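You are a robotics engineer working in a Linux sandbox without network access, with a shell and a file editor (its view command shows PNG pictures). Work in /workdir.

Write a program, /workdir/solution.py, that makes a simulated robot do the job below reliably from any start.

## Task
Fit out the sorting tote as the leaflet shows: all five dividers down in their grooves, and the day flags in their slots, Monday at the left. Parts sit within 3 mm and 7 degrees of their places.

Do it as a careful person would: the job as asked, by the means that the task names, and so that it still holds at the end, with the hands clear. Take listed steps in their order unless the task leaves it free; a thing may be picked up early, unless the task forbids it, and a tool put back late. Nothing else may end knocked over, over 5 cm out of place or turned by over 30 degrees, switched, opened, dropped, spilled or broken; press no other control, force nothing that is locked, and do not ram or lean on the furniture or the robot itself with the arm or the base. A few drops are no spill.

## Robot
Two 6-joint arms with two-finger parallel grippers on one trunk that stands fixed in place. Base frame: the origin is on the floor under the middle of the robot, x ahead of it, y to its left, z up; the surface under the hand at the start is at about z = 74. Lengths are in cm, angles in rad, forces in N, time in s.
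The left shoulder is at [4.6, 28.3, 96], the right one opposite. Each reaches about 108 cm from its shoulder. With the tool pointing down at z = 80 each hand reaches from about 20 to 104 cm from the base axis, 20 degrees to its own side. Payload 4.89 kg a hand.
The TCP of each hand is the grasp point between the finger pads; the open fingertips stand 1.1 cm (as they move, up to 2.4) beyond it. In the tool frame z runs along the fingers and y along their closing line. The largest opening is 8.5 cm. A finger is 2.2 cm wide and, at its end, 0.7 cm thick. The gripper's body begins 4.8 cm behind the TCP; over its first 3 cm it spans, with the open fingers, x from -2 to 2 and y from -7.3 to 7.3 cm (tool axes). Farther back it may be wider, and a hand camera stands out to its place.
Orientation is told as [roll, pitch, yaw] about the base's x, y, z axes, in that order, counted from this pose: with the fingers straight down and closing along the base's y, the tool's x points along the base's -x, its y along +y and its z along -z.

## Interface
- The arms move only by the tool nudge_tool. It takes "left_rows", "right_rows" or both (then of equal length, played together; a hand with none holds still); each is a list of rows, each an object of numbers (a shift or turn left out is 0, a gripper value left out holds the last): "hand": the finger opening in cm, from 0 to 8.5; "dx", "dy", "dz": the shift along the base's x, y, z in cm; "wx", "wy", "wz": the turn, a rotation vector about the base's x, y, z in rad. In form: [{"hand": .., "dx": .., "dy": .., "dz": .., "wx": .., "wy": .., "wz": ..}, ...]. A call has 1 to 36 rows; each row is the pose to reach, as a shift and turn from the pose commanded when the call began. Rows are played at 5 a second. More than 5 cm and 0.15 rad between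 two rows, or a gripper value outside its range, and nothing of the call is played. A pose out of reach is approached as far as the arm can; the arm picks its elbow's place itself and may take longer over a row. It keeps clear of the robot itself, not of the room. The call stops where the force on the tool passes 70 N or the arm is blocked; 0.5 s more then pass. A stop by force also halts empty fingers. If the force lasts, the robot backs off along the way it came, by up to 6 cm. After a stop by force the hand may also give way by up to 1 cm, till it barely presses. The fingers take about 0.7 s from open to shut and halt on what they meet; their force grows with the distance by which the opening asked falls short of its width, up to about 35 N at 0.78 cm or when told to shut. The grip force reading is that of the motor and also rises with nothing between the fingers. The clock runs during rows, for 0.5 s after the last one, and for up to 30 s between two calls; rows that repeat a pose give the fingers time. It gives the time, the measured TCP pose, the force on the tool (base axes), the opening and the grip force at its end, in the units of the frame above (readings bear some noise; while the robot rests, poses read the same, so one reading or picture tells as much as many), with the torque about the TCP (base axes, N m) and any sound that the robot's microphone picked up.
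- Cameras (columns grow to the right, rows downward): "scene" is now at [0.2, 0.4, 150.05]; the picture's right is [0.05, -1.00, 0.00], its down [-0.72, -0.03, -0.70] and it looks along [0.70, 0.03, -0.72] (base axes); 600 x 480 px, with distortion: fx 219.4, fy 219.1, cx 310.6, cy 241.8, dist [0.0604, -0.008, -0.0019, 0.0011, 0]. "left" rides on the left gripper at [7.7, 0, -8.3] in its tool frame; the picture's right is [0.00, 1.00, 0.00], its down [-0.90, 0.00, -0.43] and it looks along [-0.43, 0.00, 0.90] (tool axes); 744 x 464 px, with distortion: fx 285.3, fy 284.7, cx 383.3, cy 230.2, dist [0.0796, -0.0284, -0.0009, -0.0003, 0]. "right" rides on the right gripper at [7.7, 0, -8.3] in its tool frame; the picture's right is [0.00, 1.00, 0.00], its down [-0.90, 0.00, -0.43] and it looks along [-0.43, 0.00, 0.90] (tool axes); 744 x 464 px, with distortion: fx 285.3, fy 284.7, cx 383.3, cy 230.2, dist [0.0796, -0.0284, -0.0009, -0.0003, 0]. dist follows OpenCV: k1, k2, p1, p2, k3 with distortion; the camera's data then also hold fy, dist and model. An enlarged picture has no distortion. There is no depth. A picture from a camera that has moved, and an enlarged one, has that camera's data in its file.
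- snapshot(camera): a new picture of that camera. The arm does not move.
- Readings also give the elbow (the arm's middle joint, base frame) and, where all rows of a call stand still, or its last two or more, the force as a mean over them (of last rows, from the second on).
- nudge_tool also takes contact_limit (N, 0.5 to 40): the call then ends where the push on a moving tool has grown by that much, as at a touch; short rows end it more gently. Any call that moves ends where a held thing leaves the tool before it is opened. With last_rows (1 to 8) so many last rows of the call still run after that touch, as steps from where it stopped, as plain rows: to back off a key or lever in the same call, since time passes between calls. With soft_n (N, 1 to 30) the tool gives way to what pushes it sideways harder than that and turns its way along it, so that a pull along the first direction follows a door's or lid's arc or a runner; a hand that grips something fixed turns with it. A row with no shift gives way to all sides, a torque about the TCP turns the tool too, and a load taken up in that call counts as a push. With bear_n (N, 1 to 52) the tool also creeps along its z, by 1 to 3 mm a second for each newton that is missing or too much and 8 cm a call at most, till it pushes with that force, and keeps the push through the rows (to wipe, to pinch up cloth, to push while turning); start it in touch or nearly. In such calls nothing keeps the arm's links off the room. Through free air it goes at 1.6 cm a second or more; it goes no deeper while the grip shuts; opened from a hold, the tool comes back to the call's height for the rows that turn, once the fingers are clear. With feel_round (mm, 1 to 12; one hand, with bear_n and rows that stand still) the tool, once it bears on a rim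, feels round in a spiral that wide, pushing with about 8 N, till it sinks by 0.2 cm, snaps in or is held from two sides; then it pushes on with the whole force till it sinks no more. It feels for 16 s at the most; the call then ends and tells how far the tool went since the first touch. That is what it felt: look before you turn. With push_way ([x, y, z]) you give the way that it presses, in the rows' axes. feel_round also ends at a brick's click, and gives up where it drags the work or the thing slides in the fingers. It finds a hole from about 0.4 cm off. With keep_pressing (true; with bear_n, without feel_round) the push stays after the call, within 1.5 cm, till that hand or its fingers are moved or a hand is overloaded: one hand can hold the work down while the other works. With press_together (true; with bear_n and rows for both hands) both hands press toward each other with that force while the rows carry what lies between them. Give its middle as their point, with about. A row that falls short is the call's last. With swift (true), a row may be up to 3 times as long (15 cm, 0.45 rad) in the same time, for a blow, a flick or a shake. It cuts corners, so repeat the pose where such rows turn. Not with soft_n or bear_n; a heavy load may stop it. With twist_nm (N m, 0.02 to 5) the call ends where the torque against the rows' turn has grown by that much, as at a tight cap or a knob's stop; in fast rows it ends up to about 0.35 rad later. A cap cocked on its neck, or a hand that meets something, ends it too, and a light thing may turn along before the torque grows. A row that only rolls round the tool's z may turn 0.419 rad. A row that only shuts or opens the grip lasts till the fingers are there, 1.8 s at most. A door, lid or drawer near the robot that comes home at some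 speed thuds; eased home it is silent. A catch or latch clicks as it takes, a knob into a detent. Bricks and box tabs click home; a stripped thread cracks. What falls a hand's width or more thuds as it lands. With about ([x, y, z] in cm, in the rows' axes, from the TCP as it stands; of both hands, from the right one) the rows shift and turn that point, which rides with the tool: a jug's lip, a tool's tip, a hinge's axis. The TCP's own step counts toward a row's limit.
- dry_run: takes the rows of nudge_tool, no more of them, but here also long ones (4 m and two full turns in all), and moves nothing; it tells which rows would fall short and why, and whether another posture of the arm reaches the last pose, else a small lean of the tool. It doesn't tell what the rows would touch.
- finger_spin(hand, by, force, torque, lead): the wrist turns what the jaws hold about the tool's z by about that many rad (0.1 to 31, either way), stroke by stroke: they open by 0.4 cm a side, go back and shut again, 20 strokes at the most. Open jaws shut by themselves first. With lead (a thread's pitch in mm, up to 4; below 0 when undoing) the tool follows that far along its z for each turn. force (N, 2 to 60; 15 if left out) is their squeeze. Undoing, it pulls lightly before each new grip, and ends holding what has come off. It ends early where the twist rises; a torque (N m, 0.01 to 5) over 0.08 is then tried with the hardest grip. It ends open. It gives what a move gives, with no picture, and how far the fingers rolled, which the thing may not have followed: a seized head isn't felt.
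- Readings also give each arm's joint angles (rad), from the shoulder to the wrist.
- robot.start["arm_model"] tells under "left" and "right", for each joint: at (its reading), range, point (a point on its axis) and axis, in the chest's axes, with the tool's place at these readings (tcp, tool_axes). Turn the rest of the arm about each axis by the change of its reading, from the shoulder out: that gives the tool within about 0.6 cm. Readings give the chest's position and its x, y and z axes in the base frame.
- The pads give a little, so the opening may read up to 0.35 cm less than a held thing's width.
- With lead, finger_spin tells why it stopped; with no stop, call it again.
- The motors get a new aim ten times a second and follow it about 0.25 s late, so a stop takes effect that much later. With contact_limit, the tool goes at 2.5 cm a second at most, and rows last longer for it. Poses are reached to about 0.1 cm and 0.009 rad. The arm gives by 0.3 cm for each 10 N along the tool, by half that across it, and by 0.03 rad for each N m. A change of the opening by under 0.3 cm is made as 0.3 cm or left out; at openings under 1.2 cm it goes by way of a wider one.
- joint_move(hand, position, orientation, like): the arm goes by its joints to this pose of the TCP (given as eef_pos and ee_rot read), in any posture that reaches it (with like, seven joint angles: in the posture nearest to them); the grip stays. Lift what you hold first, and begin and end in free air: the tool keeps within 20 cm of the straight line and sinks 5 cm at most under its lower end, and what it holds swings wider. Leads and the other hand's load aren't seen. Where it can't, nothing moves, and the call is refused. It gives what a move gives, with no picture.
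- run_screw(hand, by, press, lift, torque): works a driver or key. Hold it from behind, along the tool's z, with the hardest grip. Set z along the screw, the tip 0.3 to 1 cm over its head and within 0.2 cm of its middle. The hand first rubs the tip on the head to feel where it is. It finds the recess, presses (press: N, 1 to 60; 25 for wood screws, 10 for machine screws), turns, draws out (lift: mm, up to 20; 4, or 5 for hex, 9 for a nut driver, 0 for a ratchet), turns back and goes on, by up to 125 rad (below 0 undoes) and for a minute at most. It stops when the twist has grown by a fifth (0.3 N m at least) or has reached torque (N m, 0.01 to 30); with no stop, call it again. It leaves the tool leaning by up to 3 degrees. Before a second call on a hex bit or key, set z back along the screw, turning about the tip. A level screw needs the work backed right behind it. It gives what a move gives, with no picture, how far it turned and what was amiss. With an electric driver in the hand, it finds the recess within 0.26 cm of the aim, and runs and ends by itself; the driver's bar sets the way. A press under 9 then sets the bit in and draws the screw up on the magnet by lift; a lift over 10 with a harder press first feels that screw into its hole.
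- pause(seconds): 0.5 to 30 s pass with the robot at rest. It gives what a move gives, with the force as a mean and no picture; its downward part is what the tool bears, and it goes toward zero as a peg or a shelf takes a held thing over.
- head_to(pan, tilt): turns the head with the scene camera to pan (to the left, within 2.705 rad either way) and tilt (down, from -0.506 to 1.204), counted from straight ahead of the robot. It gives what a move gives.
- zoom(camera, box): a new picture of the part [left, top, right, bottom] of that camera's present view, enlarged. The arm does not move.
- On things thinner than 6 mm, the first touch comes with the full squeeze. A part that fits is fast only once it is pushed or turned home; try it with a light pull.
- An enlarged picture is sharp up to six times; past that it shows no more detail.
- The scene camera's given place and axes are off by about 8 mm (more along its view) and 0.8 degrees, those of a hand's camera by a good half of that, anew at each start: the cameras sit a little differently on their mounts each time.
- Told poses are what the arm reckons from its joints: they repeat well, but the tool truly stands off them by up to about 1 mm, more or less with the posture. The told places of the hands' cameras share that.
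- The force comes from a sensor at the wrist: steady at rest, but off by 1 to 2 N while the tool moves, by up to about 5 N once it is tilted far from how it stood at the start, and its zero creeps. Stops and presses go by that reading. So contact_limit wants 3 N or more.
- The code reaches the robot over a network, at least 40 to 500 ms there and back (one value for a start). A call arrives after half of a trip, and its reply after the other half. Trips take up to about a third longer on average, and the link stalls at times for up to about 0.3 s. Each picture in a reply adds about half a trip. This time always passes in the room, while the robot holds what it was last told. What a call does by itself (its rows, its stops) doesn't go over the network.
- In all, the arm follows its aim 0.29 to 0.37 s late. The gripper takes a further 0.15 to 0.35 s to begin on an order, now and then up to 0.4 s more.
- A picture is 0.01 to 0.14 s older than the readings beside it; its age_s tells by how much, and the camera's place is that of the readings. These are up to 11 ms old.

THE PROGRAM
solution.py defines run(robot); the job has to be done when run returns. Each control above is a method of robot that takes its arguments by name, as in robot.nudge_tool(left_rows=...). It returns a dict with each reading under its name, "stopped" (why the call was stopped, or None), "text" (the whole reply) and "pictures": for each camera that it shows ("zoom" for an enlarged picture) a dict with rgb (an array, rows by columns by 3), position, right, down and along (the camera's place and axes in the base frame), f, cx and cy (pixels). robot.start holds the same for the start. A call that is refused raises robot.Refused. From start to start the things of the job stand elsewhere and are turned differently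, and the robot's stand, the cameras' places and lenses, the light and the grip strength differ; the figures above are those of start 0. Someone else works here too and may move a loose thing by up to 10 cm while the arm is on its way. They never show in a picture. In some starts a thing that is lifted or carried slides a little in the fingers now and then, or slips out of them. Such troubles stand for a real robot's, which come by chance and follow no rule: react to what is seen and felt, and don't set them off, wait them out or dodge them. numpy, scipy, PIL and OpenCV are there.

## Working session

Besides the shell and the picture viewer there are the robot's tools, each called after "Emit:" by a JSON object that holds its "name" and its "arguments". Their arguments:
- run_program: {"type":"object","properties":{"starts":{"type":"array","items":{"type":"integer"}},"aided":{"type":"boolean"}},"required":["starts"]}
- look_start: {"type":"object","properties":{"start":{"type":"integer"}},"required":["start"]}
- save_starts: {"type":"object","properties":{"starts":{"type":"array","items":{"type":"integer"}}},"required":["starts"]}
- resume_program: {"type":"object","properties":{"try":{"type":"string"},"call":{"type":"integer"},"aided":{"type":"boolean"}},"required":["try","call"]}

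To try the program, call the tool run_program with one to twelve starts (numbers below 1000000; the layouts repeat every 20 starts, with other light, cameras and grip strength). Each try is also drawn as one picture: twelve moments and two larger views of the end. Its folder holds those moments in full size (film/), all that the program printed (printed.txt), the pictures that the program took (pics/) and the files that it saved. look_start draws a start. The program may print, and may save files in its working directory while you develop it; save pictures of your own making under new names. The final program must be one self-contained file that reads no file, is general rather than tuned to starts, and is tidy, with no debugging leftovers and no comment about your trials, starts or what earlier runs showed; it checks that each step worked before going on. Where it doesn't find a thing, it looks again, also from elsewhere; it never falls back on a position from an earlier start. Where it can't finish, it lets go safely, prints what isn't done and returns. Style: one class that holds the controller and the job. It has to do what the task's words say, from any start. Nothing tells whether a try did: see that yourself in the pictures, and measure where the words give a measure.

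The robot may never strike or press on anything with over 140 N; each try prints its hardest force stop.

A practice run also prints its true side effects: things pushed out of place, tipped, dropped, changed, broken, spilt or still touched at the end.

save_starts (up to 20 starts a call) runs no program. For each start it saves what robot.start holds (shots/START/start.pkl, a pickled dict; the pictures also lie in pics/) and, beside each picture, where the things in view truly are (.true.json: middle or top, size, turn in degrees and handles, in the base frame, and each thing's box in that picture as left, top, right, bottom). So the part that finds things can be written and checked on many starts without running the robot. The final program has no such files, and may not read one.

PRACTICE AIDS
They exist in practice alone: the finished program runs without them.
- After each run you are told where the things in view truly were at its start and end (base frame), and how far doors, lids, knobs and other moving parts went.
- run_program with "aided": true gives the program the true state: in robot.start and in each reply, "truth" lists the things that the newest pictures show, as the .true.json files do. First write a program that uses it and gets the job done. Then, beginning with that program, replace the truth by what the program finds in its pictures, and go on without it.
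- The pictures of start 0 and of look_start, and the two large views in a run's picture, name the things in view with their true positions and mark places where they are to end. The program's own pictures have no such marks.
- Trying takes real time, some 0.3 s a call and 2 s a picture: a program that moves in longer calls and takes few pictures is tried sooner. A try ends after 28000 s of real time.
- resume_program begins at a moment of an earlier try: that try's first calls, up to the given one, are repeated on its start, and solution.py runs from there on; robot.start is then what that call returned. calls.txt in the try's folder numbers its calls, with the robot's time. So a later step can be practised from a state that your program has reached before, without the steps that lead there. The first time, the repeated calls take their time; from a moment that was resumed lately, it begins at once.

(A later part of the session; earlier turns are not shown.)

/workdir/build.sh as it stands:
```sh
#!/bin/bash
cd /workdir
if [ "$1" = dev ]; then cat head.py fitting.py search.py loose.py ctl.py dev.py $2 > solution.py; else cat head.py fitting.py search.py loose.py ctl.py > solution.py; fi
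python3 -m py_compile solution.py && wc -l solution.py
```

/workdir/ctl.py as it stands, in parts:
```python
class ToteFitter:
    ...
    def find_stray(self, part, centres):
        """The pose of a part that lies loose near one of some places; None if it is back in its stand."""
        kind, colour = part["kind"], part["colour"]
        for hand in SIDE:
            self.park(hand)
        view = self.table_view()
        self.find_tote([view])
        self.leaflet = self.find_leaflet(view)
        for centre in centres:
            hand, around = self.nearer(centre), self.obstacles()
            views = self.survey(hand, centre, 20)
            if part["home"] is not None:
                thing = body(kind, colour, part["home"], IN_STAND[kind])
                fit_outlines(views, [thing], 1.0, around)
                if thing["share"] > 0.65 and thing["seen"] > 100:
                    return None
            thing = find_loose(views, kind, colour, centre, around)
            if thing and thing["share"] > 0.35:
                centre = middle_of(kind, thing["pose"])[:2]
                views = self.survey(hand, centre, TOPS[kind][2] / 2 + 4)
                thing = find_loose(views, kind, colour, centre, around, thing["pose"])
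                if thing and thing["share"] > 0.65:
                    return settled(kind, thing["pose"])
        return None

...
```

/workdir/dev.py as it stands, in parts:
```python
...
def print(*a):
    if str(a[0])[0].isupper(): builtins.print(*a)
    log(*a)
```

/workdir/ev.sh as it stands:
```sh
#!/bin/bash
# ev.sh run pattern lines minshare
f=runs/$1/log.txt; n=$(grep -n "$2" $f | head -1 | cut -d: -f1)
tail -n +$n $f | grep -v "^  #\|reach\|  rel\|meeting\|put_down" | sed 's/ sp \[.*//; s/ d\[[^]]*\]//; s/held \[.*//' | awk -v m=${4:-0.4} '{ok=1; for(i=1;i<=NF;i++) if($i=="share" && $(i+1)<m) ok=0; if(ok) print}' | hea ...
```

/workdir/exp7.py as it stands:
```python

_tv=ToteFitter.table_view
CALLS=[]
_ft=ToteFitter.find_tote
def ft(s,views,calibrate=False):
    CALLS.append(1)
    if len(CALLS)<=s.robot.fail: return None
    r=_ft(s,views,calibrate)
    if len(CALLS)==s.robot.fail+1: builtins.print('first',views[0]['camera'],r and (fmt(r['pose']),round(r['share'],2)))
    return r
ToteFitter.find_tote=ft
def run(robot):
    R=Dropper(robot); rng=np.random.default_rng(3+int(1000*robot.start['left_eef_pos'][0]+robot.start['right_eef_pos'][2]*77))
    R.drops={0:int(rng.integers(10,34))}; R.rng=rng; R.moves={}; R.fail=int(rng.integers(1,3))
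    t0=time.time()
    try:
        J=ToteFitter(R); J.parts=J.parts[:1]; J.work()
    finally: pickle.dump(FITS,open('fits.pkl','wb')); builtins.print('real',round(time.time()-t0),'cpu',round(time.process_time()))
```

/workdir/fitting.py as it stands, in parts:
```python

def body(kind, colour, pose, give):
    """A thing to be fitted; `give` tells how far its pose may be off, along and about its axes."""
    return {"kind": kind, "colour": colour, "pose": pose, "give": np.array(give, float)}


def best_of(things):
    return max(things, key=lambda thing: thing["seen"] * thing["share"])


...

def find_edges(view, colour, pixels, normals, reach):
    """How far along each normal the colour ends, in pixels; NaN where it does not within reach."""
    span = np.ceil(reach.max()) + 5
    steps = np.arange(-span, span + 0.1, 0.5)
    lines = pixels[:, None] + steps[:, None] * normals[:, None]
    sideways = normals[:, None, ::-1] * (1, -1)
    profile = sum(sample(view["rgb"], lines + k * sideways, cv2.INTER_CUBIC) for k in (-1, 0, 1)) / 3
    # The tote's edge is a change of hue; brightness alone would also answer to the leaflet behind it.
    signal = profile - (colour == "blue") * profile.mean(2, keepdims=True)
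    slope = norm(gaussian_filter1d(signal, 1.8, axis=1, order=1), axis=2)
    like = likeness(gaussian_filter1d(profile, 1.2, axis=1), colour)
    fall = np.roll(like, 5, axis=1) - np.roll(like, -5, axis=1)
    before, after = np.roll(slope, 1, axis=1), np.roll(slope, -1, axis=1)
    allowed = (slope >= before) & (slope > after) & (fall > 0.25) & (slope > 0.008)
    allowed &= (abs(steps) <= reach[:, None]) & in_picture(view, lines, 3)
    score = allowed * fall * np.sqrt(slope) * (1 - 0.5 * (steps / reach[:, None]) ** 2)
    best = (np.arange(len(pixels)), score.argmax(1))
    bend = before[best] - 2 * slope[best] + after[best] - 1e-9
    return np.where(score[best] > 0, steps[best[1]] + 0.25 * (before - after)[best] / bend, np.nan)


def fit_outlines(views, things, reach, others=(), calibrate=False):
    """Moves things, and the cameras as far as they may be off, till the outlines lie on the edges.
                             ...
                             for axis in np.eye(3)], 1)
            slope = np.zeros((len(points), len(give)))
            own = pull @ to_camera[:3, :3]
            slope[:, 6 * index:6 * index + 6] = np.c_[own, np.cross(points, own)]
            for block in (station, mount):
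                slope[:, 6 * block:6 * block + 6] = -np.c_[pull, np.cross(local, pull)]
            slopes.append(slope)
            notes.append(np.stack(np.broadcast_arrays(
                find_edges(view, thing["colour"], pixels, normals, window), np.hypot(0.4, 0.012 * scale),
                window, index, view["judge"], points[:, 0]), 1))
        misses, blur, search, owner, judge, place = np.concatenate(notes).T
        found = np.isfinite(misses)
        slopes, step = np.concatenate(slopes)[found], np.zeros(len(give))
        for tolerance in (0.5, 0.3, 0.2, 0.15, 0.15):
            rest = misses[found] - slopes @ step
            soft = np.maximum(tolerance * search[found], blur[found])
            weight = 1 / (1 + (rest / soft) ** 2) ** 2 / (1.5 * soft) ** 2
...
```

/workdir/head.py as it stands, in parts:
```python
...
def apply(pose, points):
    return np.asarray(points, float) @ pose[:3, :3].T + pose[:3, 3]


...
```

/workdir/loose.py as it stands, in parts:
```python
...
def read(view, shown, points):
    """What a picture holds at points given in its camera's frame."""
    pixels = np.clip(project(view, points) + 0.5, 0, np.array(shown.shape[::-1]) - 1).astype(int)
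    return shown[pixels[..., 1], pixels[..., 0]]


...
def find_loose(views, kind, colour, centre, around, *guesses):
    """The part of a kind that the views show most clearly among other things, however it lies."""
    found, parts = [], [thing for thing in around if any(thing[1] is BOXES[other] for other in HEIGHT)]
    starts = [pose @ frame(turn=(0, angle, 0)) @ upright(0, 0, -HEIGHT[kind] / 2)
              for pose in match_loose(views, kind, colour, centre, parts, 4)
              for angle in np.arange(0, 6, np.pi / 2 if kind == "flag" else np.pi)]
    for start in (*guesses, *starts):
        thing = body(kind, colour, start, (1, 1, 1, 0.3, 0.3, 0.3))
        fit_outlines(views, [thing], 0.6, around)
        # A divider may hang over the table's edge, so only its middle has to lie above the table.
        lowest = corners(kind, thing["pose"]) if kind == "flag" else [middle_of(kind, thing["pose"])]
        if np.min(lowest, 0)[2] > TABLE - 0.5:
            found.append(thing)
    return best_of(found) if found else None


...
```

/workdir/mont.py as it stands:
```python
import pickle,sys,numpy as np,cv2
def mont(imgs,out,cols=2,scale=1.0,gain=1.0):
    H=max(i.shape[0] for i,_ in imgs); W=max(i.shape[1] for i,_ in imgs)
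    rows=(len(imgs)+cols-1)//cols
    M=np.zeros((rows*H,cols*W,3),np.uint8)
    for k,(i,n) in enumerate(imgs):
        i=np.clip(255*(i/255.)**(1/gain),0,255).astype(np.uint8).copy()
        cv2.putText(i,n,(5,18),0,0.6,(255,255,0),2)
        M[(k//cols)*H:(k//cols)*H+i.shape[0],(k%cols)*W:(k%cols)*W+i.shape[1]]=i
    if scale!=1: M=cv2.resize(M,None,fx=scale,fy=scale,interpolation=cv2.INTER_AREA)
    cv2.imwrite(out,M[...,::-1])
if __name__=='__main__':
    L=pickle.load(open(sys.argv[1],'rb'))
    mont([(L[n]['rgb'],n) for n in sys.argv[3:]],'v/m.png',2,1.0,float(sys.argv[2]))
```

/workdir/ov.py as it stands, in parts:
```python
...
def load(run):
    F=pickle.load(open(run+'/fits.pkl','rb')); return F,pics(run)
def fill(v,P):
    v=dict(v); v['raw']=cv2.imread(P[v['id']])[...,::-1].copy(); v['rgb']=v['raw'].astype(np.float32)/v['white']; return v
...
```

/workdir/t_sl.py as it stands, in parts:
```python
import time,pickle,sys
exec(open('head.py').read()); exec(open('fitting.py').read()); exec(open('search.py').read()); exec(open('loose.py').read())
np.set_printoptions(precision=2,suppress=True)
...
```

```bash
cd /workdir && cat ov.py | head -60; ./ev.sh 020_start0 DROPPED 40 0.3; ./ev.sh 020_start1 DROPPED 24 0.2
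```

```text
import sys,glob,pickle,re,os,numpy as np,cv2
exec(open('head.py').read()); exec(open('fitting.py').read()); exec(open('search.py').read())
from mont import mont
def pics(run): return [f for f in sorted(glob.glob(run+'/pics/*.png')) if not os.path.basename(f).startswith('000')]
def load(run):
    F=pickle.load(open(run+'/fits.pkl','rb')); return F,pics(run)
def fill(v,P):
    v=dict(v); v['raw']=cv2.imread(P[v['id']])[...,::-1].copy(); v['rgb']=v['raw'].astype(np.float32)/v['white']; return v
def draw(v,things,others,mount=np.eye(4)):
    im=v['raw'].copy(); cam=v.get('fitted',v['pose']@mount)
    for t in things:
        hid=[(u['pose'],BOXES[u['kind']]) for u in things if u is not t]
        pts,px,n=outline(v,cam,t,[*hid,*others,*v['hands']])
        if not len(pts): continue
        m=find_edges(v,t['colour'],px,n,np.full(len(px),2.5))
        for p,e in zip(px,m): cv2.circle(im,tuple(np.round(p*8).astype(int)),6,(0,255,0) if abs(e)<1 else (255,255,0) if np.isfinite(e) else (255,0,0),-1,shift=3)
    return im
if __name__=='__main__':
    run=sys.argv[1]; F,P=load(run); ims=[]
    for a in sys.argv[2:]:
        if a[0]=='p': ims.append((cv2.imread(P[int(a[1:])])[...,::-1].copy(),a)); continue
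        f=F[int(a)]
        for v in f['views']: v=fill(v,P); ims.append((draw(v,f['after'],f['others'],f['mount']),f"fit{a} p{v['id']}"))
    n=len(ims); mont(ims,'v/m.jpg',3 if n>4 else 2,0.8 if n>4 else 1,1.2)
DROPPED
> carry long divider = False 
> bring long divider = False 
> obtain long divider = False 
    TRUE long divider [73.8, 37.3, 79.4] yaw -27.0 tilt 0 [76.4, 82.4] was [73.8, 37.4, 79.4] -27.0
 fit38 [17] tote blue [70.65 -1.74 74.01 | -0.000 0.000 -0.020] seen 193 share 1.00 span 1.0
> find_tote  = obj 
> find_leaflet  = [82.63 -2.76 74.23 | 0.310 0.012 1.519] 
> survey  = list5 
 fit54 [18, 19, 20, 21, 22] long grey [73.85 37.28 76.41 | 0.002 0.000 -0.477] seen 1556 share 0.61 span 1.0
 fit55 [18, 19, 20, 21, 22] long grey [73.95 37.24 82.37 | 3.141 -0.001 2.664] seen 1299 share 0.55 span 1.0
 fit56 [18, 19, 20, 21, 22] long grey [75.60 36.38 76.39 | 0.001 0.001 -0.477] seen 1183 share 0.50 span 1.0
 fit57 [18, 19, 20, 21, 22] long grey [76.72 35.79 82.42 | 3.140 -0.001 2.664] seen 1339 share 0.53 span 1.0
 fit58 [18, 19, 20, 21, 22] long grey [79.36 34.43 76.44 | 0.002 0.001 -0.477] seen 1314 share 0.55 span 0.9
 fit59 [18, 19, 20, 21, 22] long grey [79.54 34.33 82.43 | 3.139 -0.001 2.664] seen 1258 share 0.53 span 0.9
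 fit60 [18, 19, 20, 21, 22] long grey [71.59 38.45 76.40 | 0.001 0.001 -0.477] seen 1202 share 0.48 span 0.9
 fit61 [18, 19, 20, 21, 22] long grey [72.57 37.94 82.41 | 3.140 -0.001 2.665] seen 1315 share 0.51 span 1.0
> survey  = list5 
 fit62 [23, 24, 25, 26, 27] long grey [73.84 37.27 76.41 | 0.002 0.000 -0.477] seen 1528 share 0.60 span 1.0
 fit63 [23, 24, 25, 26, 27] long grey [73.84 37.27 76.41 | 0.002 0.000 -0.477] seen 1529 share 0.60 span 1.0
 fit64 [23, 24, 25, 26, 27] long grey [73.92 37.23 82.37 | 3.140 -0.001 2.664] seen 1293 share 0.55 span 1.0
 fit65 [23, 24, 25, 26, 27] long grey [70.03 39.24 76.42 | 0.002 0.001 -0.477] seen 1185 share 0.45 span 1.0
 fit66 [23, 24, 25, 26, 27] long grey [70.63 38.92 82.45 | 3.140 -0.001 2.664] seen 1221 share 0.46 span 1.0
 fit67 [23, 24, 25, 26, 27] long grey [67.29 40.66 76.44 | 0.002 0.002 -0.477] seen 1122 share 0.42 span 0.9
 fit68 [23, 24, 25, 26, 27] long grey [67.75 40.41 82.44 | 3.140 -0.001 2.664] seen 1116 share 0.42 span 0.9
> find_stray long divider = None 
EV nostray
 fit71 [28, 29] long grey [69.29 34.30 74.79 | 0.029 0.001 -0.195] seen 370 share 0.33 span 0.6
 fit72 [28, 29] long grey [75.36 33.10 74.80 | 0.029 0.001 -0.195] seen 372 share 0.40 span 0.8
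 fit73 [28, 29] long grey [81.63 31.85 74.80 | 0.029 0.000 -0.195] seen 412 share 0.58 span 0.8
 fit74 [28, 29] long grey [65.10 22.60 74.80 | -0.016 0.001 -0.198] seen 385 share 0.42 span 0.7
 fit75 [28, 29] long grey [69.77 21.66 74.80 | -0.016 0.001 -0.198] seen 399 share 0.40 span 0.8
 fit76 [28, 29] long grey [75.60 20.50 74.80 | -0.016 0.001 -0.198] seen 399 share 0.49 span 0.9
 fit77 [28, 29] long grey [61.63 27.49 74.81 | 0.002 -0.000 -0.197] seen 350 share 0.42 span 0.4
 fit78 [28, 29] long grey [67.70 26.28 74.80 | 0.003 0.000 -0.197] seen 375 share 0.36 span 0.5
 fit79 [28, 29] long grey [73.78 25.08 74.80 | 0.004 0.000 -0.196] seen 376 share 0.38 span 0.5
 fit80 [29, 30] long grey [67.33 34.70 74.79 | 0.032 -0.000 -0.196] seen 386 share 0.41 span 0.6
 fit81 [29, 30] long grey [73.79 33.42 74.80 | 0.031 -0.001 -0.196] seen 423 share 0.42 span 0.8
 fit82 [29, 30] long grey [79.46 32.30 74.79 | 0.032 -0.000 -0.196] seen 396 share 0.43 span 0.9
 fit83 [29, 30] long grey [74.00 37.77 74.81 | -0.025 -0.000 -0.477] seen 658 share 0.56 span 1.0
DROPPED
> carry long divider = False 
> bring long divider = False 
> obtain long divider = False 
 fit29 [16] tote blue [64.82 5.01 74.00 | 0.000 0.000 -0.095] seen 193 share 1.00 span 1.0
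> find_tote  = obj 
 fit30 [16] leaflet grey [77.45 3.32 73.44 | 0.310 -0.002 1.591] seen 83 share 0.28 span 0.4
 fit31 [16] leaflet grey [77.45 3.30 73.44 | 0.310 -0.003 1.594] seen 83 share 0.28 span 0.4
 fit37 [16] leaflet grey [77.40 3.59 74.41 | 0.310 0.014 1.540] seen 106 share 0.34 span 0.6
> find_leaflet  = [77.40 3.59 74.41 | 0.310 0.014 1.540] 
> survey  = list5 
 fit45 [17, 18, 19, 20, 21] long grey [69.36 47.04 74.31 | -0.106 -0.001 -0.023] seen 850 share 0.37 span 1.0
 fit46 [17, 18, 19, 20, 21] long grey [69.40 47.68 80.28 | -3.034 0.001 3.119] seen 815 share 0.38 span 1.0
 fit47 [17, 18, 19, 20, 21] long grey [69.41 46.99 74.23 | -0.680 -0.001 -0.023] seen 636 share 0.25 span 0.7
 fit48 [17, 18, 19, 20, 21] long grey [69.47 50.55 79.08 | -2.508 0.001 3.119] seen 617 share 0.27 span 0.7
 fit49 [17, 18, 19, 20, 21] long grey [69.42 46.86 74.49 | -1.589 -0.001 -0.023] seen 694 share 0.33 span 0.8
 fit50 [17, 18, 19, 20, 21] long grey [69.55 52.84 74.16 | -1.508 0.001 3.118] seen 684 share 0.35 span 0.8
 fit51 [17, 18, 19, 20, 21] long grey [69.12 46.93 74.23 | -1.062 -0.001 -0.023] seen 612 share 0.24 span 0.7
 fit52 [17, 18, 19, 20, 21] long grey [68.43 52.02 77.44 | -2.140 0.001 3.119] seen 567 share 0.24 span 0.6
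> survey  = list5 
 fit53 [22, 23, 24, 25, 26] long grey [69.34 47.10 74.06 | -0.126 -0.009 -0.026] seen 623 share 0.31 span 0.9
 fit54 [22, 23, 24, 25, 26] long grey [69.49 52.78 73.55 | 1.394 -0.002 -0.023] seen 672 share 0.36 span 0.8
 fit55 [22, 23, 24, 25, 26] long grey [69.35 46.88 74.51 | 1.650 0.002 3.118] seen 679 share 0.38 span 0.8
 fit56 [22, 23, 24, 25, 26] long grey [69.35 46.92 74.24 | -1.159 -0.002 -0.023] seen 616 share 0.25 span 0.7
```

```bash
cd /workdir && python3 ov.py runs/020_start1 55 && cp v/m.jpg v/m1.jpg && python3 ov.py runs/020_start0 62
```

```text
(no output)
```

View /workdir/v/m1.jpg

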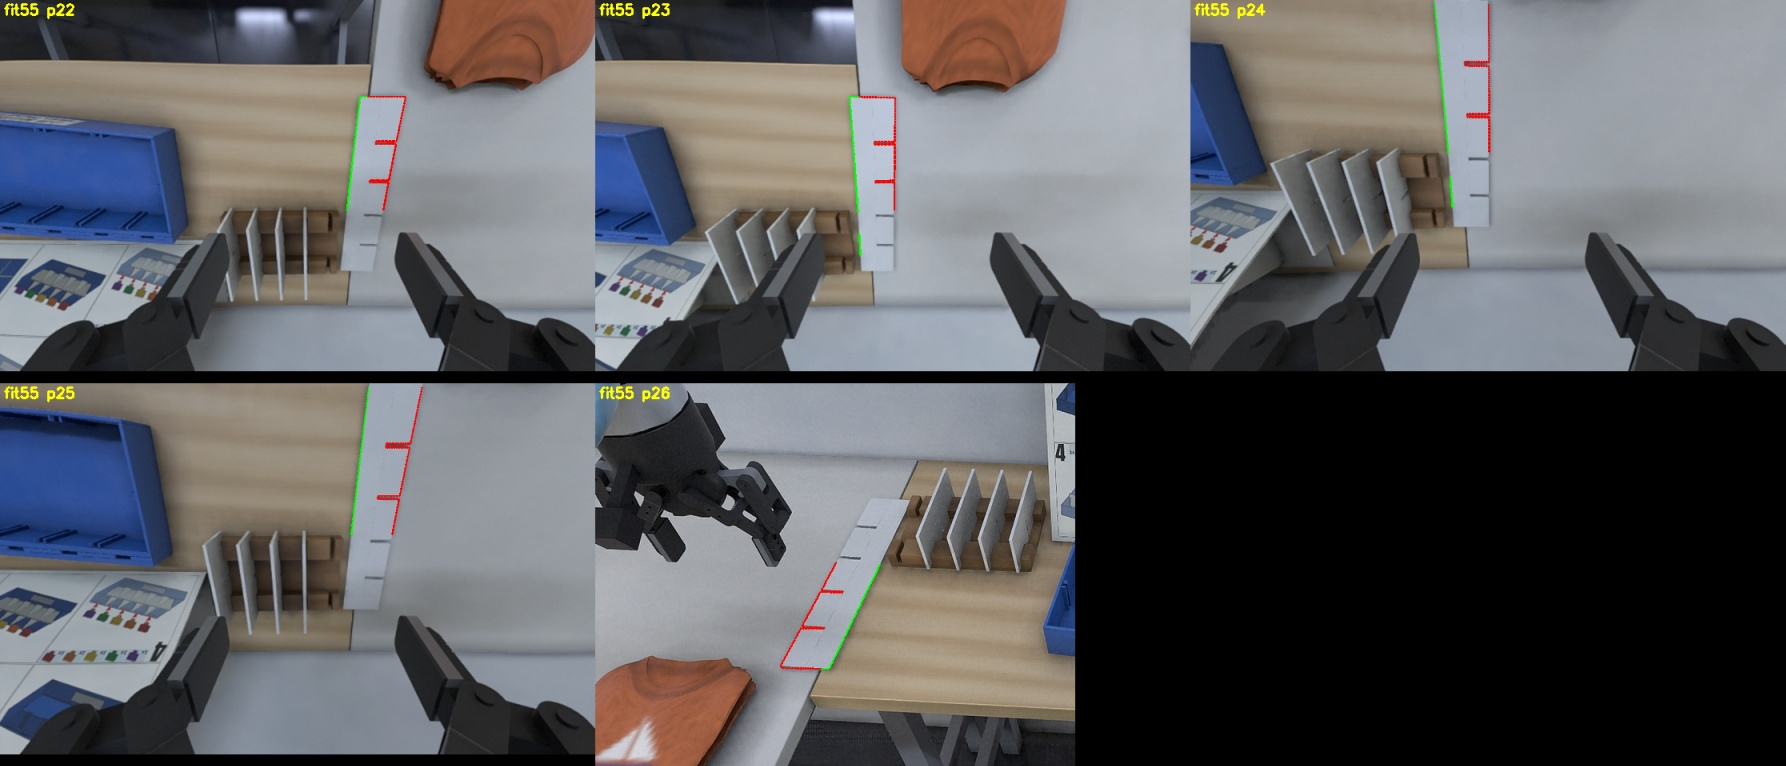

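View /workdir/v/m.jpg

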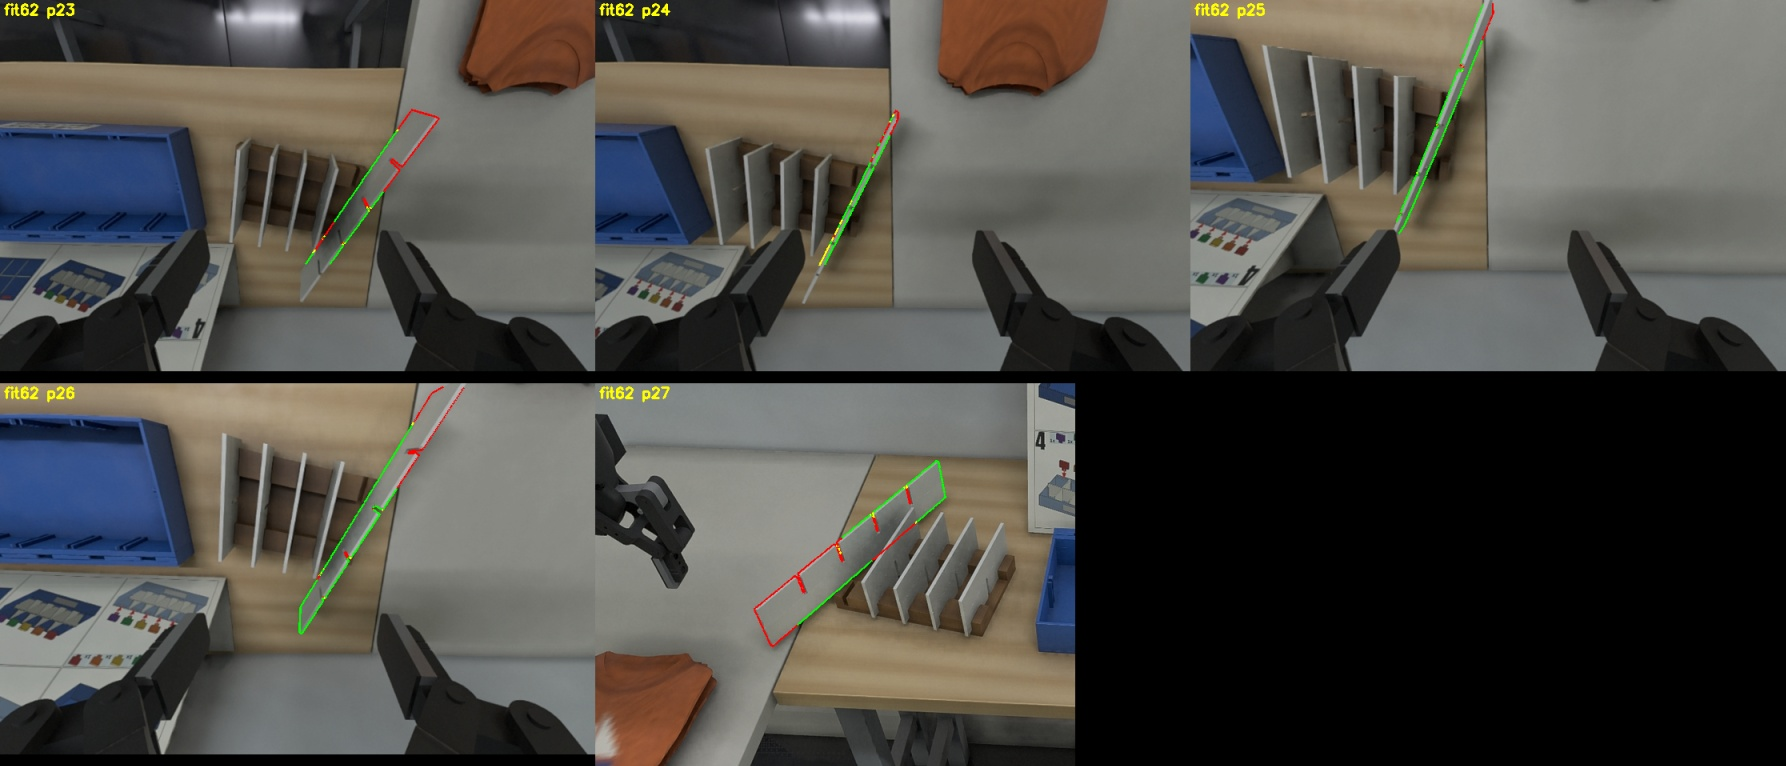

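```bash
cd /workdir && python3 - <<'E'
def sub(f,a,b):
    s=open(f).read(); assert s.count(a)==1,(f,a,s.count(a)); open(f,'w').write(s.replace(a,b))
sub('fitting.py','''def body(kind, colour, pose, give):
    """A thing to be fitted; `give` tells how far its pose may be off, along and about its axes."""
    return {"kind": kind, "colour": colour, "pose": pose, "give": np.array(give, float)}
''','''def body(kind, colour, pose, give, faint=False):
    """A thing to be fitted; `give` tells how far its pose may be off, along and about its axes.

    With `faint` it may lie before its own colour, so a mere step in brightness also counts as its edge.
    """
    return {"kind": kind, "colour": colour, "pose": pose, "give": np.array(give, float), "faint": faint}
''')
sub('fitting.py','''def find_edges(view, colour, pixels, normals, reach):
    """How far along each normal the colour ends, in pixels; NaN where it does not within reach."""
    span = np.ceil(reach.max()) + 5
''','''def find_edges(view, thing, pixels, normals, reach):
    """How far along each normal a thing's colour ends, in pixels; NaN where it does not within reach."""
    colour, span = thing["colour"], np.ceil(reach.max()) + 5
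''')
sub('fitting.py','''    fall = np.roll(like, 5, axis=1) - np.roll(like, -5, axis=1)
''','''    inner, outer = np.roll(like, 5, axis=1), np.roll(like, -5, axis=1)
    fall = np.maximum(inner - outer, 0.3 * inner * thing["faint"] * (slope > FAINT))
''')
sub('fitting.py','find_edges(view, thing["colour"], pixels','find_edges(view, thing, pixels')
sub('loose.py','(1, 1, 1, 0.3, 0.3, 0.3))','(1, 1, 1, 0.3, 0.3, 0.3), faint=colour == "grey")')
sub('ov.py',"find_edges(v,t['colour'],","find_edges(v,{'faint':False,**t},")
E
cat > t_faint.py <<'E'
from ov import *
import itertools
FAINT=float(sys.argv[1])
for run in sys.argv[2:]:
    run=run if run.startswith('runs') else 'runs/'+run
    if not os.path.exists(run+'/fits.pkl'): continue
    F,P=load(run); G={}
    for i,f in enumerate(F):
        b=f['before'][0]
        if b['colour']=='grey' and len(f['before'])==1 and np.allclose(b['give'],(1,1,1,.3,.3,.3)): G.setdefault(tuple(v['id'] for v in f['views']),[]).append(i)
    out=[]
    for ids,I in list(G.items())[:int(os.environ.get('N',4))]:
        V=[fill(v,P) for v in F[I[0]]['views']]; old=best_of([F[i]['after'][0] for i in I]); new=[]
        for i in I:
            t=dict(F[i]['before'][0],faint=True); fit_outlines(V,[t],.6,F[i]['others']); new.append(t)
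        n=best_of(new); m=lambda t: apply(t['pose'],(0,0,3))
        out.append(f"{I[0]}{n['kind'][0]}:{old['share']:.2f}>{n['share']:.2f}"+(f" d{norm(m(old)-m(n)):.1f}" if norm(m(old)-m(n))>.3 else '')+(f" {np.round(m(n),1).tolist()}" if n['share']>.6 and old['share']<.7 else ''))
    if out: print(run[5:],' | '.join(out),flush=True)
E
(N=2 python3 t_faint.py 0.008 020_start0 020_start1 020_start4 > o1.txt &  N=2 python3 t_faint.py 0.014 020_start0 020_start1 020_start4 > o2.txt; wait); cat o1.txt o2.txt
```

```text
Traceback (most recent call last):
  File "/workdir/t_faint.py", line 15, in <module>
    t=dict(F[i]['before'][0],faint=True); fit_outlines(V,[t],.6,F[i]['others']); new.append(t)
                                          ~~~~~~~~~~~~^^^^^^^^^^^^^^^^^^^^^^^^^
  File "<string>", line 103, in fit_outlines
  File "<string>", line 52, in find_edges
NameError: name 'FAINT' is not defined
Traceback (most recent call last):
  File "/workdir/t_faint.py", line 15, in <module>
    t=dict(F[i]['before'][0],faint=True); fit_outlines(V,[t],.6,F[i]['others']); new.append(t)
                                          ~~~~~~~~~~~~^^^^^^^^^^^^^^^^^^^^^^^^^
  File "<string>", line 103, in fit_outlines
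  File "<string>", line 52, in find_edges
NameError: name 'FAINT' is not defined
```

```bash
cd /workdir && sed -i 's/^FAINT=float(sys.argv\[1\])/import ov; ov.FAINT=float(sys.argv[1])/' t_faint.py; (N=2 python3 t_faint.py 0.008 020_start0 020_start1 020_start4 > o1.txt &  N=2 python3 t_faint.py 0.014 020_start0 020_start1 020_start4 > o2.txt; wait); cat o1.txt o2.txt
```

```text
020_start0 54l:0.61>0.85 [73.9, 37.3, 79.4] | 62l:0.60>0.88 [73.8, 37.3, 79.4]
020_start1 45l:0.37>0.93 d4.0 [69.5, 49.9, 74.2] | 53l:0.38>0.74 d3.1 [69.4, 49.8, 74.0]
020_start4 48l:0.34>0.79 d0.7 [66.0, 48.5, 74.3] | 140l:0.37>0.38
020_start0 54l:0.61>0.85 [73.9, 37.3, 79.4] | 62l:0.60>0.87 [73.8, 37.3, 79.4]
020_start1 45l:0.37>0.93 d4.0 [69.5, 49.9, 74.2] | 53l:0.38>0.92 d3.0 [69.5, 49.9, 74.1]
020_start4 48l:0.34>0.76 d0.7 [66.0, 48.5, 74.3] | 140l:0.37>0.38
```

```bash
cd /workdir && (N=6 timeout 560 python3 t_faint.py 0.014 runs/017_* runs/015_* > o1.txt &  N=6 timeout 560 python3 t_faint.py 0.014 runs/018_* runs/019_* runs/020_start1[249] > o2.txt; wait); cat o1.txt o2.txt
```

```text
017_start12 51l:0.66>0.74 d1.6 [57.8, 42.7, 79.4] | 59l:0.66>0.91 [56.3, 42.9, 79.1] | 89s:0.77>0.94 | 97s:0.79>0.93
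017_start16 76s:0.84>0.99 | 84s:0.91>0.99 | 125s:0.94>0.97 | 133s:0.90>0.90
017_start2 86s:0.81>0.93 | 94s:0.81>0.85 | 113s:0.83>0.93 | 121s:0.81>0.85 | 151s:0.53>0.57 | 159s:0.48>0.60
017_start3 36s:0.88>0.88 | 44s:0.93>0.95 | 75s:0.86>0.94 | 83s:0.84>0.90 | 105s:0.43>0.45 d10.1 | 113s:0.35>0.36
017_start7 42l:0.79>0.94 | 50l:0.80>0.94 | 90s:0.88>0.95 | 98s:0.92>0.94 | 108s:0.86>0.92 | 116s:0.86>0.89
017_start9 59s:0.80>0.92 | 67s:0.79>0.92 | 103s:0.41>0.43 d1.0 | 111s:0.40>0.41 d0.5 | 119s:0.50>0.70 d1.3 [73.3, -10.5, 77.4] | 127s:0.40>0.44 d8.7
015_start1 43s:0.95>0.96 | 51s:0.96>0.97 | 78s:0.94>0.94 | 86s:0.98>0.98
015_start12 51l:0.26>0.48 d3.4 | 144l:0.36>0.37 | 152l:0.44>0.58 | 160l:0.41>0.49 d1.5 | 168l:0.43>0.49 d0.8 | 176l:0.29>0.44 d4.1
015_start16 76s:0.90>0.96 | 84s:0.95>0.98 | 103s:0.89>0.96 | 111s:0.95>0.98 | 130s:0.91>0.95 | 138s:0.95>0.98
015_start18 45s:0.93>0.93 | 53s:0.95>0.95 | 92s:0.95>0.96 | 100s:0.97>0.98
015_start3 44s:0.87>0.92 | 52s:0.82>0.83 | 62s:0.77>0.92 | 70s:0.79>0.82 | 80s:0.81>0.93 | 88s:0.82>0.85
015_start7 42l:0.78>0.95 | 50l:0.79>0.95 | 90s:0.82>0.94 | 98s:0.90>0.94 | 108s:0.89>0.93 | 116s:0.91>0.93
018_start0 49l:0.67>0.90 [59.6, 33.6, 77.3] | 150l:0.77>0.94 | 158l:0.32>0.42 d1.6 | 166l:0.71>0.92 | 174l:0.41>0.61 d38.8 [83.4, -8.5, 75.1] | 197l:0.69>0.90 [59.6, 33.6, 77.3]
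018_start10 111s:0.97>0.97 | 119s:0.94>0.94 | 158s:0.67>0.75 [63.6, 27.4, 78.1] | 166s:0.85>0.97 | 201s:0.43>0.49 d4.1 | 209s:0.58>0.58 d2.9
018_start13 113s:0.88>0.93 | 121s:0.96>0.96
018_start4 43l:0.74>0.73 | 141l:0.83>0.95 | 149l:0.81>0.93 | 181l:0.27>0.46 d4.5 | 279l:0.48>0.51 d1.7 | 287l:0.42>0.48 d1.1
018_start5 48s:0.51>0.57 d0.6 | 56s:0.63>0.78 [74.4, -18.6, 77.6] | 80s:0.46>0.55 d26.1 | 88s:0.43>0.64 d0.5 [72.2, 9.1, 77.8] | 124s:0.79>0.88 | 132s:0.79>0.82
018_start8 57s:0.91>0.91 | 65s:0.93>0.94 | 105s:0.82>0.97 | 113s:0.89>0.98
019_start0 49l:0.39>0.34 d6.0 | 57l:0.40>0.45 d0.8 | 159l:0.44>0.45 | 167l:0.44>0.46 | 176l:0.36>0.44 d14.0 | 184l:0.39>0.48 d0.4
019_start10 61s:0.91>0.11 d1.0 | 69s:0.93>0.19 d2.0 | 115s:0.94>0.13 d1.2 | 123s:0.90>0.09 d0.6
019_start11 91s:0.78>0.86 | 99s:0.91>0.95 | 133s:0.80>0.86 | 141s:0.90>0.94 | 175s:0.78>0.84 | 183s:0.91>0.94
019_start14 56l:0.49>0.12 d5.4 | 64l:0.47>0.10 d6.4 | 172l:0.50>0.21 d0.3 | 180l:0.44>0.06 d4.3 | 189l:0.42>0.32 d0.5 | 197l:0.41>0.14 d0.6
019_start17 80s:0.82>0.97 | 88s:0.82>0.96 | 136s:0.96>0.97 | 144s:0.96>0.97
019_start4 43l:0.76>0.92 | 51l:0.75>0.92 | 76l:0.76>0.92 | 84l:0.76>0.92 | 109l:0.76>0.78 | 117l:0.75>0.93
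020_start12 54l:0.81>0.89 | 62l:0.82>0.88
020_start14 45l:0.83>0.88 | 53l:0.82>0.87
020_start19 46l:0.74>0.76 d0.3 | 54l:0.77>0.91
```

```bash
cd /workdir && python3 - <<'E'
def sub(f,a,b):
    s=open(f).read(); assert s.count(a)==1,(f,a,s.count(a)); open(f,'w').write(s.replace(a,b))
sub('fitting.py','(slope > FAINT)','(slope > 0.014)')
sub('ctl.py','''                if thing and thing["share"] > 0.65:
                    return settled''','''                if thing and thing["share"] > (0.75 if thing["faint"] else 0.65):
                    return settled''')
E
sed -i 's/R.fail=int(rng.integers(1,3))/R.fail=0/; s/if len(CALLS)==s.robot.fail+1: builtins.print/if 0: builtins.print/' exp7.py; cat exp6.py exp7.py > exp8.py; ./build.sh dev exp8.py
```

```text
1327 solution.py
```

Emit:
{"name": "run_program", "arguments": {"starts": [0,1,4,7,9,15], "aided": true}}

```text
start 0: the program ran to its end; ended at 224 s after 101 calls; force stops 0; side effects: none; picture: runs/021_start0/film.png
truly, at the start (base frame, cm): sorting tote middle [70.7, -1.7, 76.5], turned -91.0 degrees; long divider middle [73.9, 37.3, 77.8], turned -11.0 degrees; short divider middle [73.1, 33.4, 77.8], turned -11.0 degrees; short divider middle [72.4, 29.5, 77.8], turned -11.0 degrees; short divider middle [71.6, 25.5, 77.8], turned -11.0 degrees; short divider middle [70.8, 21.6, 77.8], turned -11.0 degrees; red day flag middle [70.3, -29.2, 77.0], turned -93.0 degrees; orange day flag middle [62.2, -31.9, 77.0], turned -93.0 degrees; yellow day flag middle [70.0, -35.4, 77.0], turned -93.0 degrees; green day flag middle [61.8, -38.0, 77.0], turned -93.0 degrees; purple day flag middle [62.5, -25.7, 77.0], turned -93.0 degrees; divider stand middle [72.4, 29.5, 75.2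], turned -101.0 degrees; return label middle [60.9, -54.5, 81.5], turned -90.0 degrees; flag stand middle [66.2, -32.1, 75.1], turned -93.0 degrees; label feeder middle [64.9, -54.5, 77.7], turned -90.0 degrees; charger box middle [48.3, -54.5, 75.0], turned -94.0 degrees
truly, at the end (base frame, cm): sorting tote middle [70.7, -1.4, 76.5], turned -91.0 degrees; long divider middle [69.9, -1.4, 77.4], turned -91.0 degrees; short divider middle [73.1, 33.4, 77.8], turned -11.0 degrees; short divider middle [72.4, 29.5, 77.8], turned -11.0 degrees; short divider middle [71.6, 25.5, 77.8], turned -11.0 degrees; short divider middle [70.8, 21.6, 77.8], turned -11.0 degrees; red day flag middle [70.3, -29.2, 77.0], turned -93.0 degrees; orange day flag middle [62.2, -31.9, 77.0], turned -93.0 degrees; yellow day flag middle [70.0, -35.4, 77.0], turned -93.0 degrees; green day flag middle [61.8, -38.0, 77.0], turned -93.0 degrees; purple day flag middle [62.5, -25.7, 77.0], turned -93.0 degrees; return label middle [60.9, -54.5, 81.5], turned -90.0 degrees; folded orange t-shirt middle [48.4, 57.7, 77.0], turned -89.0 degrees; charger box middle [48.3, -54.5, 75.0], turned -94.0 degrees; folded orange t-shirt middle [48.9, 58.2, 75.0], turned -91.0 degrees; earphone box middle [38.3, -54.5, 74.9], turned -87.0 degrees
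truly, parts that move: brown mailer left inner wall turns from 90 (shut) to 0 (open) degrees: 0 at the start, 0 to 0 on the way, 0 at the end
lor drop12 takel stray(e0.2,t0/1,z79.4) takel True
The tote is fitted out.
real 287 cpu 14

start 1: the program ran to its end; ended at 331 s after 157 calls; force stops 0; side effects: none; picture: runs/021_start1/film.png
truly, at the start (base frame, cm): sorting tote middle [64.9, 5.1, 76.5], turned -95.0 degrees; long divider middle [77.6, 44.0, 77.8], turned 1.0 degrees; short divider middle [77.7, 40.0, 77.8], turned 1.0 degrees; short divider middle [77.7, 36.0, 77.8], turned 1.0 degrees; short divider middle [77.8, 32.0, 77.8], turned 1.0 degrees; short divider middle [77.8, 28.0, 77.8], turned 1.0 degrees; red day flag middle [61.8, -19.9, 77.0], turned -91.0 degrees; orange day flag middle [53.8, -22.8, 77.0], turned -91.0 degrees; yellow day flag middle [61.7, -26.1, 77.0], turned -91.0 degrees; green day flag middle [53.6, -29.0, 77.0], turned -91.0 degrees; purple day flag middle [53.9, -16.6, 77.0], turned -91.0 degrees; flag stand middle [57.8, -22.9, 75.1], turned -91.0 degrees; divider stand middle [77.7, 36.0, 75.2], turned -89.0 degrees; return label middle [55.9, -49.5, 81.5], turned -90.0 degrees; label feeder middle [59.9, -49.5, 77.7], turned -90.0 degrees; leaflet middle [85.0, 3.4, 88.2], turned -91.0 degrees
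truly, at the end (base frame, cm): sorting tote middle [64.9, 5.3, 76.5], turned -96.0 degrees; long divider middle [64.2, 5.4, 77.4], turned 84.0 degrees; short divider middle [77.8, 39.4, 77.8], turned 2.0 degrees; short divider middle [78.0, 35.0, 77.8], turned 2.0 degrees; short divider middle [78.1, 31.0, 77.8], turned 2.0 degrees; short divider middle [78.2, 27.0, 77.8], turned 2.0 degrees; red day flag middle [61.8, -19.9, 77.0], turned -91.0 degrees; orange day flag middle [53.8, -22.8, 77.0], turned -91.0 degrees; yellow day flag middle [61.7, -26.1, 77.0], turned -91.0 degrees; green day flag middle [53.6, -29.0, 77.0], turned -91.0 degrees; purple day flag middle [53.9, -16.6, 77.0], turned -91.0 degrees; return label middle [55.9, -49.5, 81.5], turned -90.0 degrees; label feeder middle [59.9, -49.5, 77.7], turned -90.0 degrees; charger box middle [43.3, -49.5, 75.0], turned -94.0 degrees; folded orange t-shirt middle [43.4, 62.7, 77.0], turned -89.0 degrees; earphone box middle [33.3, -49.5, 74.9], turned -87.0 degrees
truly, parts that move: brown mailer left inner wall turns from 90 (shut) to 0 (open) degrees: 0 at the start, 0 to 0 on the way, 0 at the end
lor drop19 takel stray(e0.4,t94/90,z74.2) takel6.0-FAIL stray(e0.1,t90/90,z74.2) takel6.0 taker over True
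The tote is fitted out.
real 445 cpu 23

start 4: the program ran to its end; ended at 460 s after 247 calls; force stops 0; side effects: none; picture: runs/021_start4/film.png
truly, at the start (base frame, cm): sorting tote middle [58.7, 3.0, 76.5], turned -84.0 degrees; long divider middle [64.3, 43.0, 77.8], turned -8.0 degrees; short divider middle [63.8, 39.0, 77.8], turned -8.0 degrees; short divider middle [63.2, 35.1, 77.8], turned -8.0 degrees; short divider middle [62.7, 31.1, 77.8], turned -8.0 degrees; short divider middle [62.2, 27.1, 77.8], turned -8.0 degrees; red day flag middle [67.8, -24.4, 77.0], turned -88.0 degrees; orange day flag middle [59.9, -27.8, 77.0], turned -88.0 degrees; yellow day flag middle [68.0, -30.6, 77.0], turned -88.0 degrees; green day flag middle [60.2, -34.0, 77.0], turned -88.0 degrees; purple day flag middle [59.7, -21.6, 77.0], turned -88.0 degrees; flag stand middle [63.9, -27.6, 75.1], turned -88.0 degrees; divider stand middle [63.2, 35.1, 75.2], turned -98.0 degrees; leaflet middle [79.0, 0.6, 88.2], turned -91.0 degrees; return label middle [50.9, -49.5, 81.5], turned -90.0 degrees; label feeder middle [54.9, -49.5, 77.7], turned -90.0 degrees
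truly, at the end (base frame, cm): sorting tote middle [58.7, 3.0, 76.5], turned -84.0 degrees; long divider middle [64.6, 48.5, 74.2], turned -9.0 degrees; short divider middle [64.0, 38.9, 77.8], turned -9.0 degrees; short divider middle [63.2, 35.2, 77.8], turned -9.0 degrees; short divider middle [62.6, 31.2, 77.8], turned -9.0 degrees; short divider middle [62.0, 27.3, 77.8], turned -9.0 degrees; red day flag middle [67.8, -24.4, 77.0], turned -88.0 degrees; orange day flag middle [59.9, -27.8, 77.0], turned -88.0 degrees; yellow day flag middle [68.0, -30.6, 77.0], turned -88.0 degrees; green day flag middle [60.2, -34.0, 77.0], turned -88.0 degrees; purple day flag middle [59.7, -21.6, 77.0], turned -88.0 degrees; return label middle [50.9, -49.5, 81.5], turned -90.0 degrees; label feeder middle [54.9, -49.5, 77.7], turned -90.0 degrees; charger box middle [38.3, -49.5, 75.0], turned -94.0 degrees; folded orange t-shirt middle [38.4, 62.7, 77.0], turned -89.0 degrees; divider stand middle [63.2, 35.2, 75.2], turned -99.0 degrees
truly, parts that move: brown mailer left inner wall turns from 90 (shut) to 0 (open) degrees: 0 at the start, 0 to 0 on the way, 0 at the end
lor drop13 takel stray(e0.0,t90/90,z76.6) takel6.0-FAIL stray(e0.0,t90/90,z74.2) drag stray(e0.0,t90/90,z74.2) drag stray(e0.4,t90/90,z74.2) drag stray(e0.0,t90/90,z74.2) drag stray(e0.0,t90/90,z74.2) drag stray(e0.0,t90/90,z74.2) drag stray(e0.0,t90/90,z74.2) drag stray(e0.0,t90/90,z74.2) drag False
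Not done: long divider
real 617 cpu 84

start 7: the program ran to its end; ended at 2034 s after 1044 calls; force stops 0; side effects: none; picture: runs/021_start7/film.png
truly, at the start (base frame, cm): sorting tote middle [68.9, -4.6, 76.5], turned -104.0 degrees; long divider middle [75.2, 35.0, 77.8], turned 0.0 degrees; short divider middle [75.2, 31.0, 77.8], turned 0.0 degrees; short divider middle [75.2, 27.0, 77.8], turned 0.0 degrees; short divider middle [75.1, 23.0, 77.8], turned 0.0 degrees; short divider middle [75.1, 19.0, 77.8], turned 0.0 degrees; red day flag middle [79.5, -31.1, 77.0], turned -94.0 degrees; orange day flag middle [71.3, -33.6, 77.0], turned -94.0 degrees; yellow day flag middle [79.1, -37.3, 77.0], turned -94.0 degrees; green day flag middle [70.9, -39.8, 77.0], turned -94.0 degrees; purple day flag middle [71.7, -27.4, 77.0], turned -94.0 degrees; divider stand middle [75.2, 27.0, 75.2], turned -90.0 degrees; flag stand middle [75.3, -33.9, 75.1], turned -94.0 degrees; return label middle [60.9, -59.5, 81.5], turned -90.0 degrees; leaflet middle [90.7, -5.6, 88.2], turned -90.0 degrees; label feeder middle [64.9, -59.5, 77.7], turned -90.0 degrees
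truly, at the end (base frame, cm): sorting tote middle [68.9, -4.6, 76.5], turned -104.0 degrees; long divider middle [72.2, 35.4, 82.3], turned -84.0 degrees; short divider middle [75.2, 30.8, 77.8], turned 0.0 degrees; short divider middle [75.2, 27.0, 77.8], turned 0.0 degrees; short divider middle [75.1, 23.0, 77.8], turned 0.0 degrees; short divider middle [75.1, 19.0, 77.8], turned 0.0 degrees; red day flag middle [79.5, -31.1, 77.0], turned -94.0 degrees; orange day flag middle [71.3, -33.6, 77.0], turned -94.0 degrees; yellow day flag middle [79.1, -37.3, 77.0], turned -94.0 degrees; green day flag middle [70.9, -39.8, 77.0], turned -94.0 degrees; purple day flag middle [71.7, -27.4, 77.0], turned -94.0 degrees; folded orange t-shirt middle [48.4, 52.7, 77.0], turned -89.0 degrees; folded orange t-shirt middle [48.9, 53.2, 75.0], turned -91.0 degrees; return label middle [60.9, -59.5, 81.5], turned -90.0 degrees; charger box middle [48.3, -59.5, 75.0], turned -94.0 degrees; earphone box middle [38.3, -59.5, 74.9], turned -87.0 degrees
lor drop24 takel nostray nostray nostray nostray nostray nostray nostray nostray nostray nostray nostray nostray nostray nostray nostray nostray nostray nostray False
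Not done: long divider
real 2869 cpu 539

start 9: the program ran to its end; ended at 1816 s after 976 calls; force stops 0; side effects: none; picture: runs/021_start9/film.png
truly, at the start (base frame, cm): sorting tote middle [59.5, 5.1, 76.5], turned -81.0 degrees; long divider middle [67.8, 44.6, 77.8], turned -4.0 degrees; short divider middle [67.6, 40.6, 77.8], turned -4.0 degrees; short divider middle [67.3, 36.6, 77.8], turned -4.0 degrees; short divider middle [67.0, 32.6, 77.8], turned -4.0 degrees; short divider middle [66.8, 28.6, 77.8], turned -4.0 degrees; red day flag middle [61.2, -23.1, 77.0], turned -110.0 degrees; orange day flag middle [52.6, -23.3, 77.0], turned -110.0 degrees; yellow day flag middle [59.1, -29.0, 77.0], turned -110.0 degrees; green day flag middle [50.5, -29.2, 77.0], turned -110.0 degrees; purple day flag middle [54.7, -17.5, 77.0], turned -110.0 degrees; flag stand middle [56.3, -24.7, 75.1], turned -110.0 degrees; divider stand middle [67.3, 36.6, 75.2], turned -94.0 degrees; return label middle [50.9, -49.5, 81.5], turned -90.0 degrees; leaflet middle [81.7, 3.0, 88.2], turned -90.0 degrees; label feeder middle [54.9, -49.5, 77.7], turned -90.0 degrees
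truly, at the end (base frame, cm): sorting tote middle [59.5, 5.1, 76.5], turned -81.0 degrees; long divider middle [63.2, 51.1, 74.2], turned -10.0 degrees; short divider middle [67.6, 40.6, 77.8], turned -4.0 degrees; short divider middle [67.3, 36.6, 77.8], turned -4.0 degrees; short divider middle [67.0, 32.6, 77.8], turned -4.0 degrees; short divider middle [66.8, 28.6, 77.8], turned -4.0 degrees; red day flag middle [61.2, -23.1, 77.0], turned -110.0 degrees; orange day flag middle [52.6, -23.3, 77.0], turned -110.0 degrees; yellow day flag middle [59.1, -29.0, 77.0], turned -110.0 degrees; green day flag middle [50.5, -29.2, 77.0], turned -110.0 degrees; purple day flag middle [54.7, -17.5, 77.0], turned -110.0 degrees; return label middle [50.9, -49.5, 81.5], turned -90.0 degrees; label feeder middle [54.9, -49.5, 77.7], turned -90.0 degrees; charger box middle [38.3, -49.5, 75.0], turned -94.0 degrees; folded orange t-shirt middle [38.4, 62.7, 77.0], turned -89.0 degrees; folded orange t-shirt middle [38.9, 63.2, 75.0], turned -91.0 degrees
truly, parts that move: brown mailer left inner wall turns from 90 (shut) to 0 (open) degrees: 0 at the start, 0 to 0 on the way, 0 at the end
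lor drop15 takel nostray nostray nostray nostray nostray nostray nostray nostray nostray nostray nostray nostray nostray nostray nostray nostray nostray nostray False
Not done: long divider
real 2656 cpu 519

start 15: the program ran to its end; ended at 462 s after 193 calls; force stops 0; side effects: none; picture: runs/021_start15/film.png
truly, at the start (base frame, cm): sorting tote middle [66.7, -12.3, 76.5], turned -92.0 degrees; long divider middle [68.9, 27.5, 77.8], turned 5.0 degrees; short divider middle [69.2, 23.5, 77.8], turned 5.0 degrees; short divider middle [69.6, 19.5, 77.8], turned 5.0 degrees; short divider middle [70.0, 15.5, 77.8], turned 5.0 degrees; short divider middle [70.3, 11.6, 77.8], turned 5.0 degrees; red day flag middle [63.1, -37.5, 77.0], turned -80.0 degrees; orange day flag middle [55.7, -41.9, 77.0], turned -80.0 degrees; yellow day flag middle [64.1, -43.6, 77.0], turned -80.0 degrees; green day flag middle [56.7, -48.0, 77.0], turned -80.0 degrees; purple day flag middle [54.7, -35.8, 77.0], turned -80.0 degrees; flag stand middle [59.7, -41.2, 75.1], turned -80.0 degrees; divider stand middle [69.6, 19.5, 75.2], turned -85.0 degrees; return label middle [55.9, -64.5, 81.5], turned -90.0 degrees; label feeder middle [59.9, -64.5, 77.7], turned -90.0 degrees; leaflet middle [86.7, -12.0, 88.2], turned -90.0 degrees
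truly, at the end (base frame, cm): sorting tote middle [66.7, -12.1, 76.5], turned -92.0 degrees; long divider middle [65.9, -12.0, 77.4], turned 88.0 degrees; short divider middle [69.3, 23.3, 77.8], turned 5.0 degrees; short divider middle [69.6, 19.5, 77.8], turned 5.0 degrees; short divider middle [70.0, 15.5, 77.8], turned 5.0 degrees; short divider middle [70.3, 11.6, 77.8], turned 5.0 degrees; red day flag middle [63.1, -37.5, 77.0], turned -80.0 degrees; orange day flag middle [55.7, -41.9, 77.0], turned -80.0 degrees; yellow day flag middle [64.1, -43.6, 77.0], turned -80.0 degrees; green day flag middle [56.7, -48.0, 77.0], turned -80.0 degrees; purple day flag middle [54.7, -35.8, 77.0], turned -80.0 degrees; folded orange t-shirt middle [43.3, 47.7, 77.0], turned -89.0 degrees; folded orange t-shirt middle [43.9, 48.3, 75.0], turned -91.0 degrees; return label middle [55.9, -64.5, 81.5], turned -90.0 degrees; flag stand middle [59.7, -41.2, 75.1], turned -80.0 degrees; label feeder middle [59.9, -64.5, 77.7], turned -90.0 degrees
lor drop20 takel stray(e0.1,t90/90,z74.2) takel6.0 stray(e0.1,t90/90,z74.2) takel6.0-FAIL stray(e0.1,t90/90,z74.2) takel6.0 taker over True
The tote is fitted out.
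real 612 cpu 33
```

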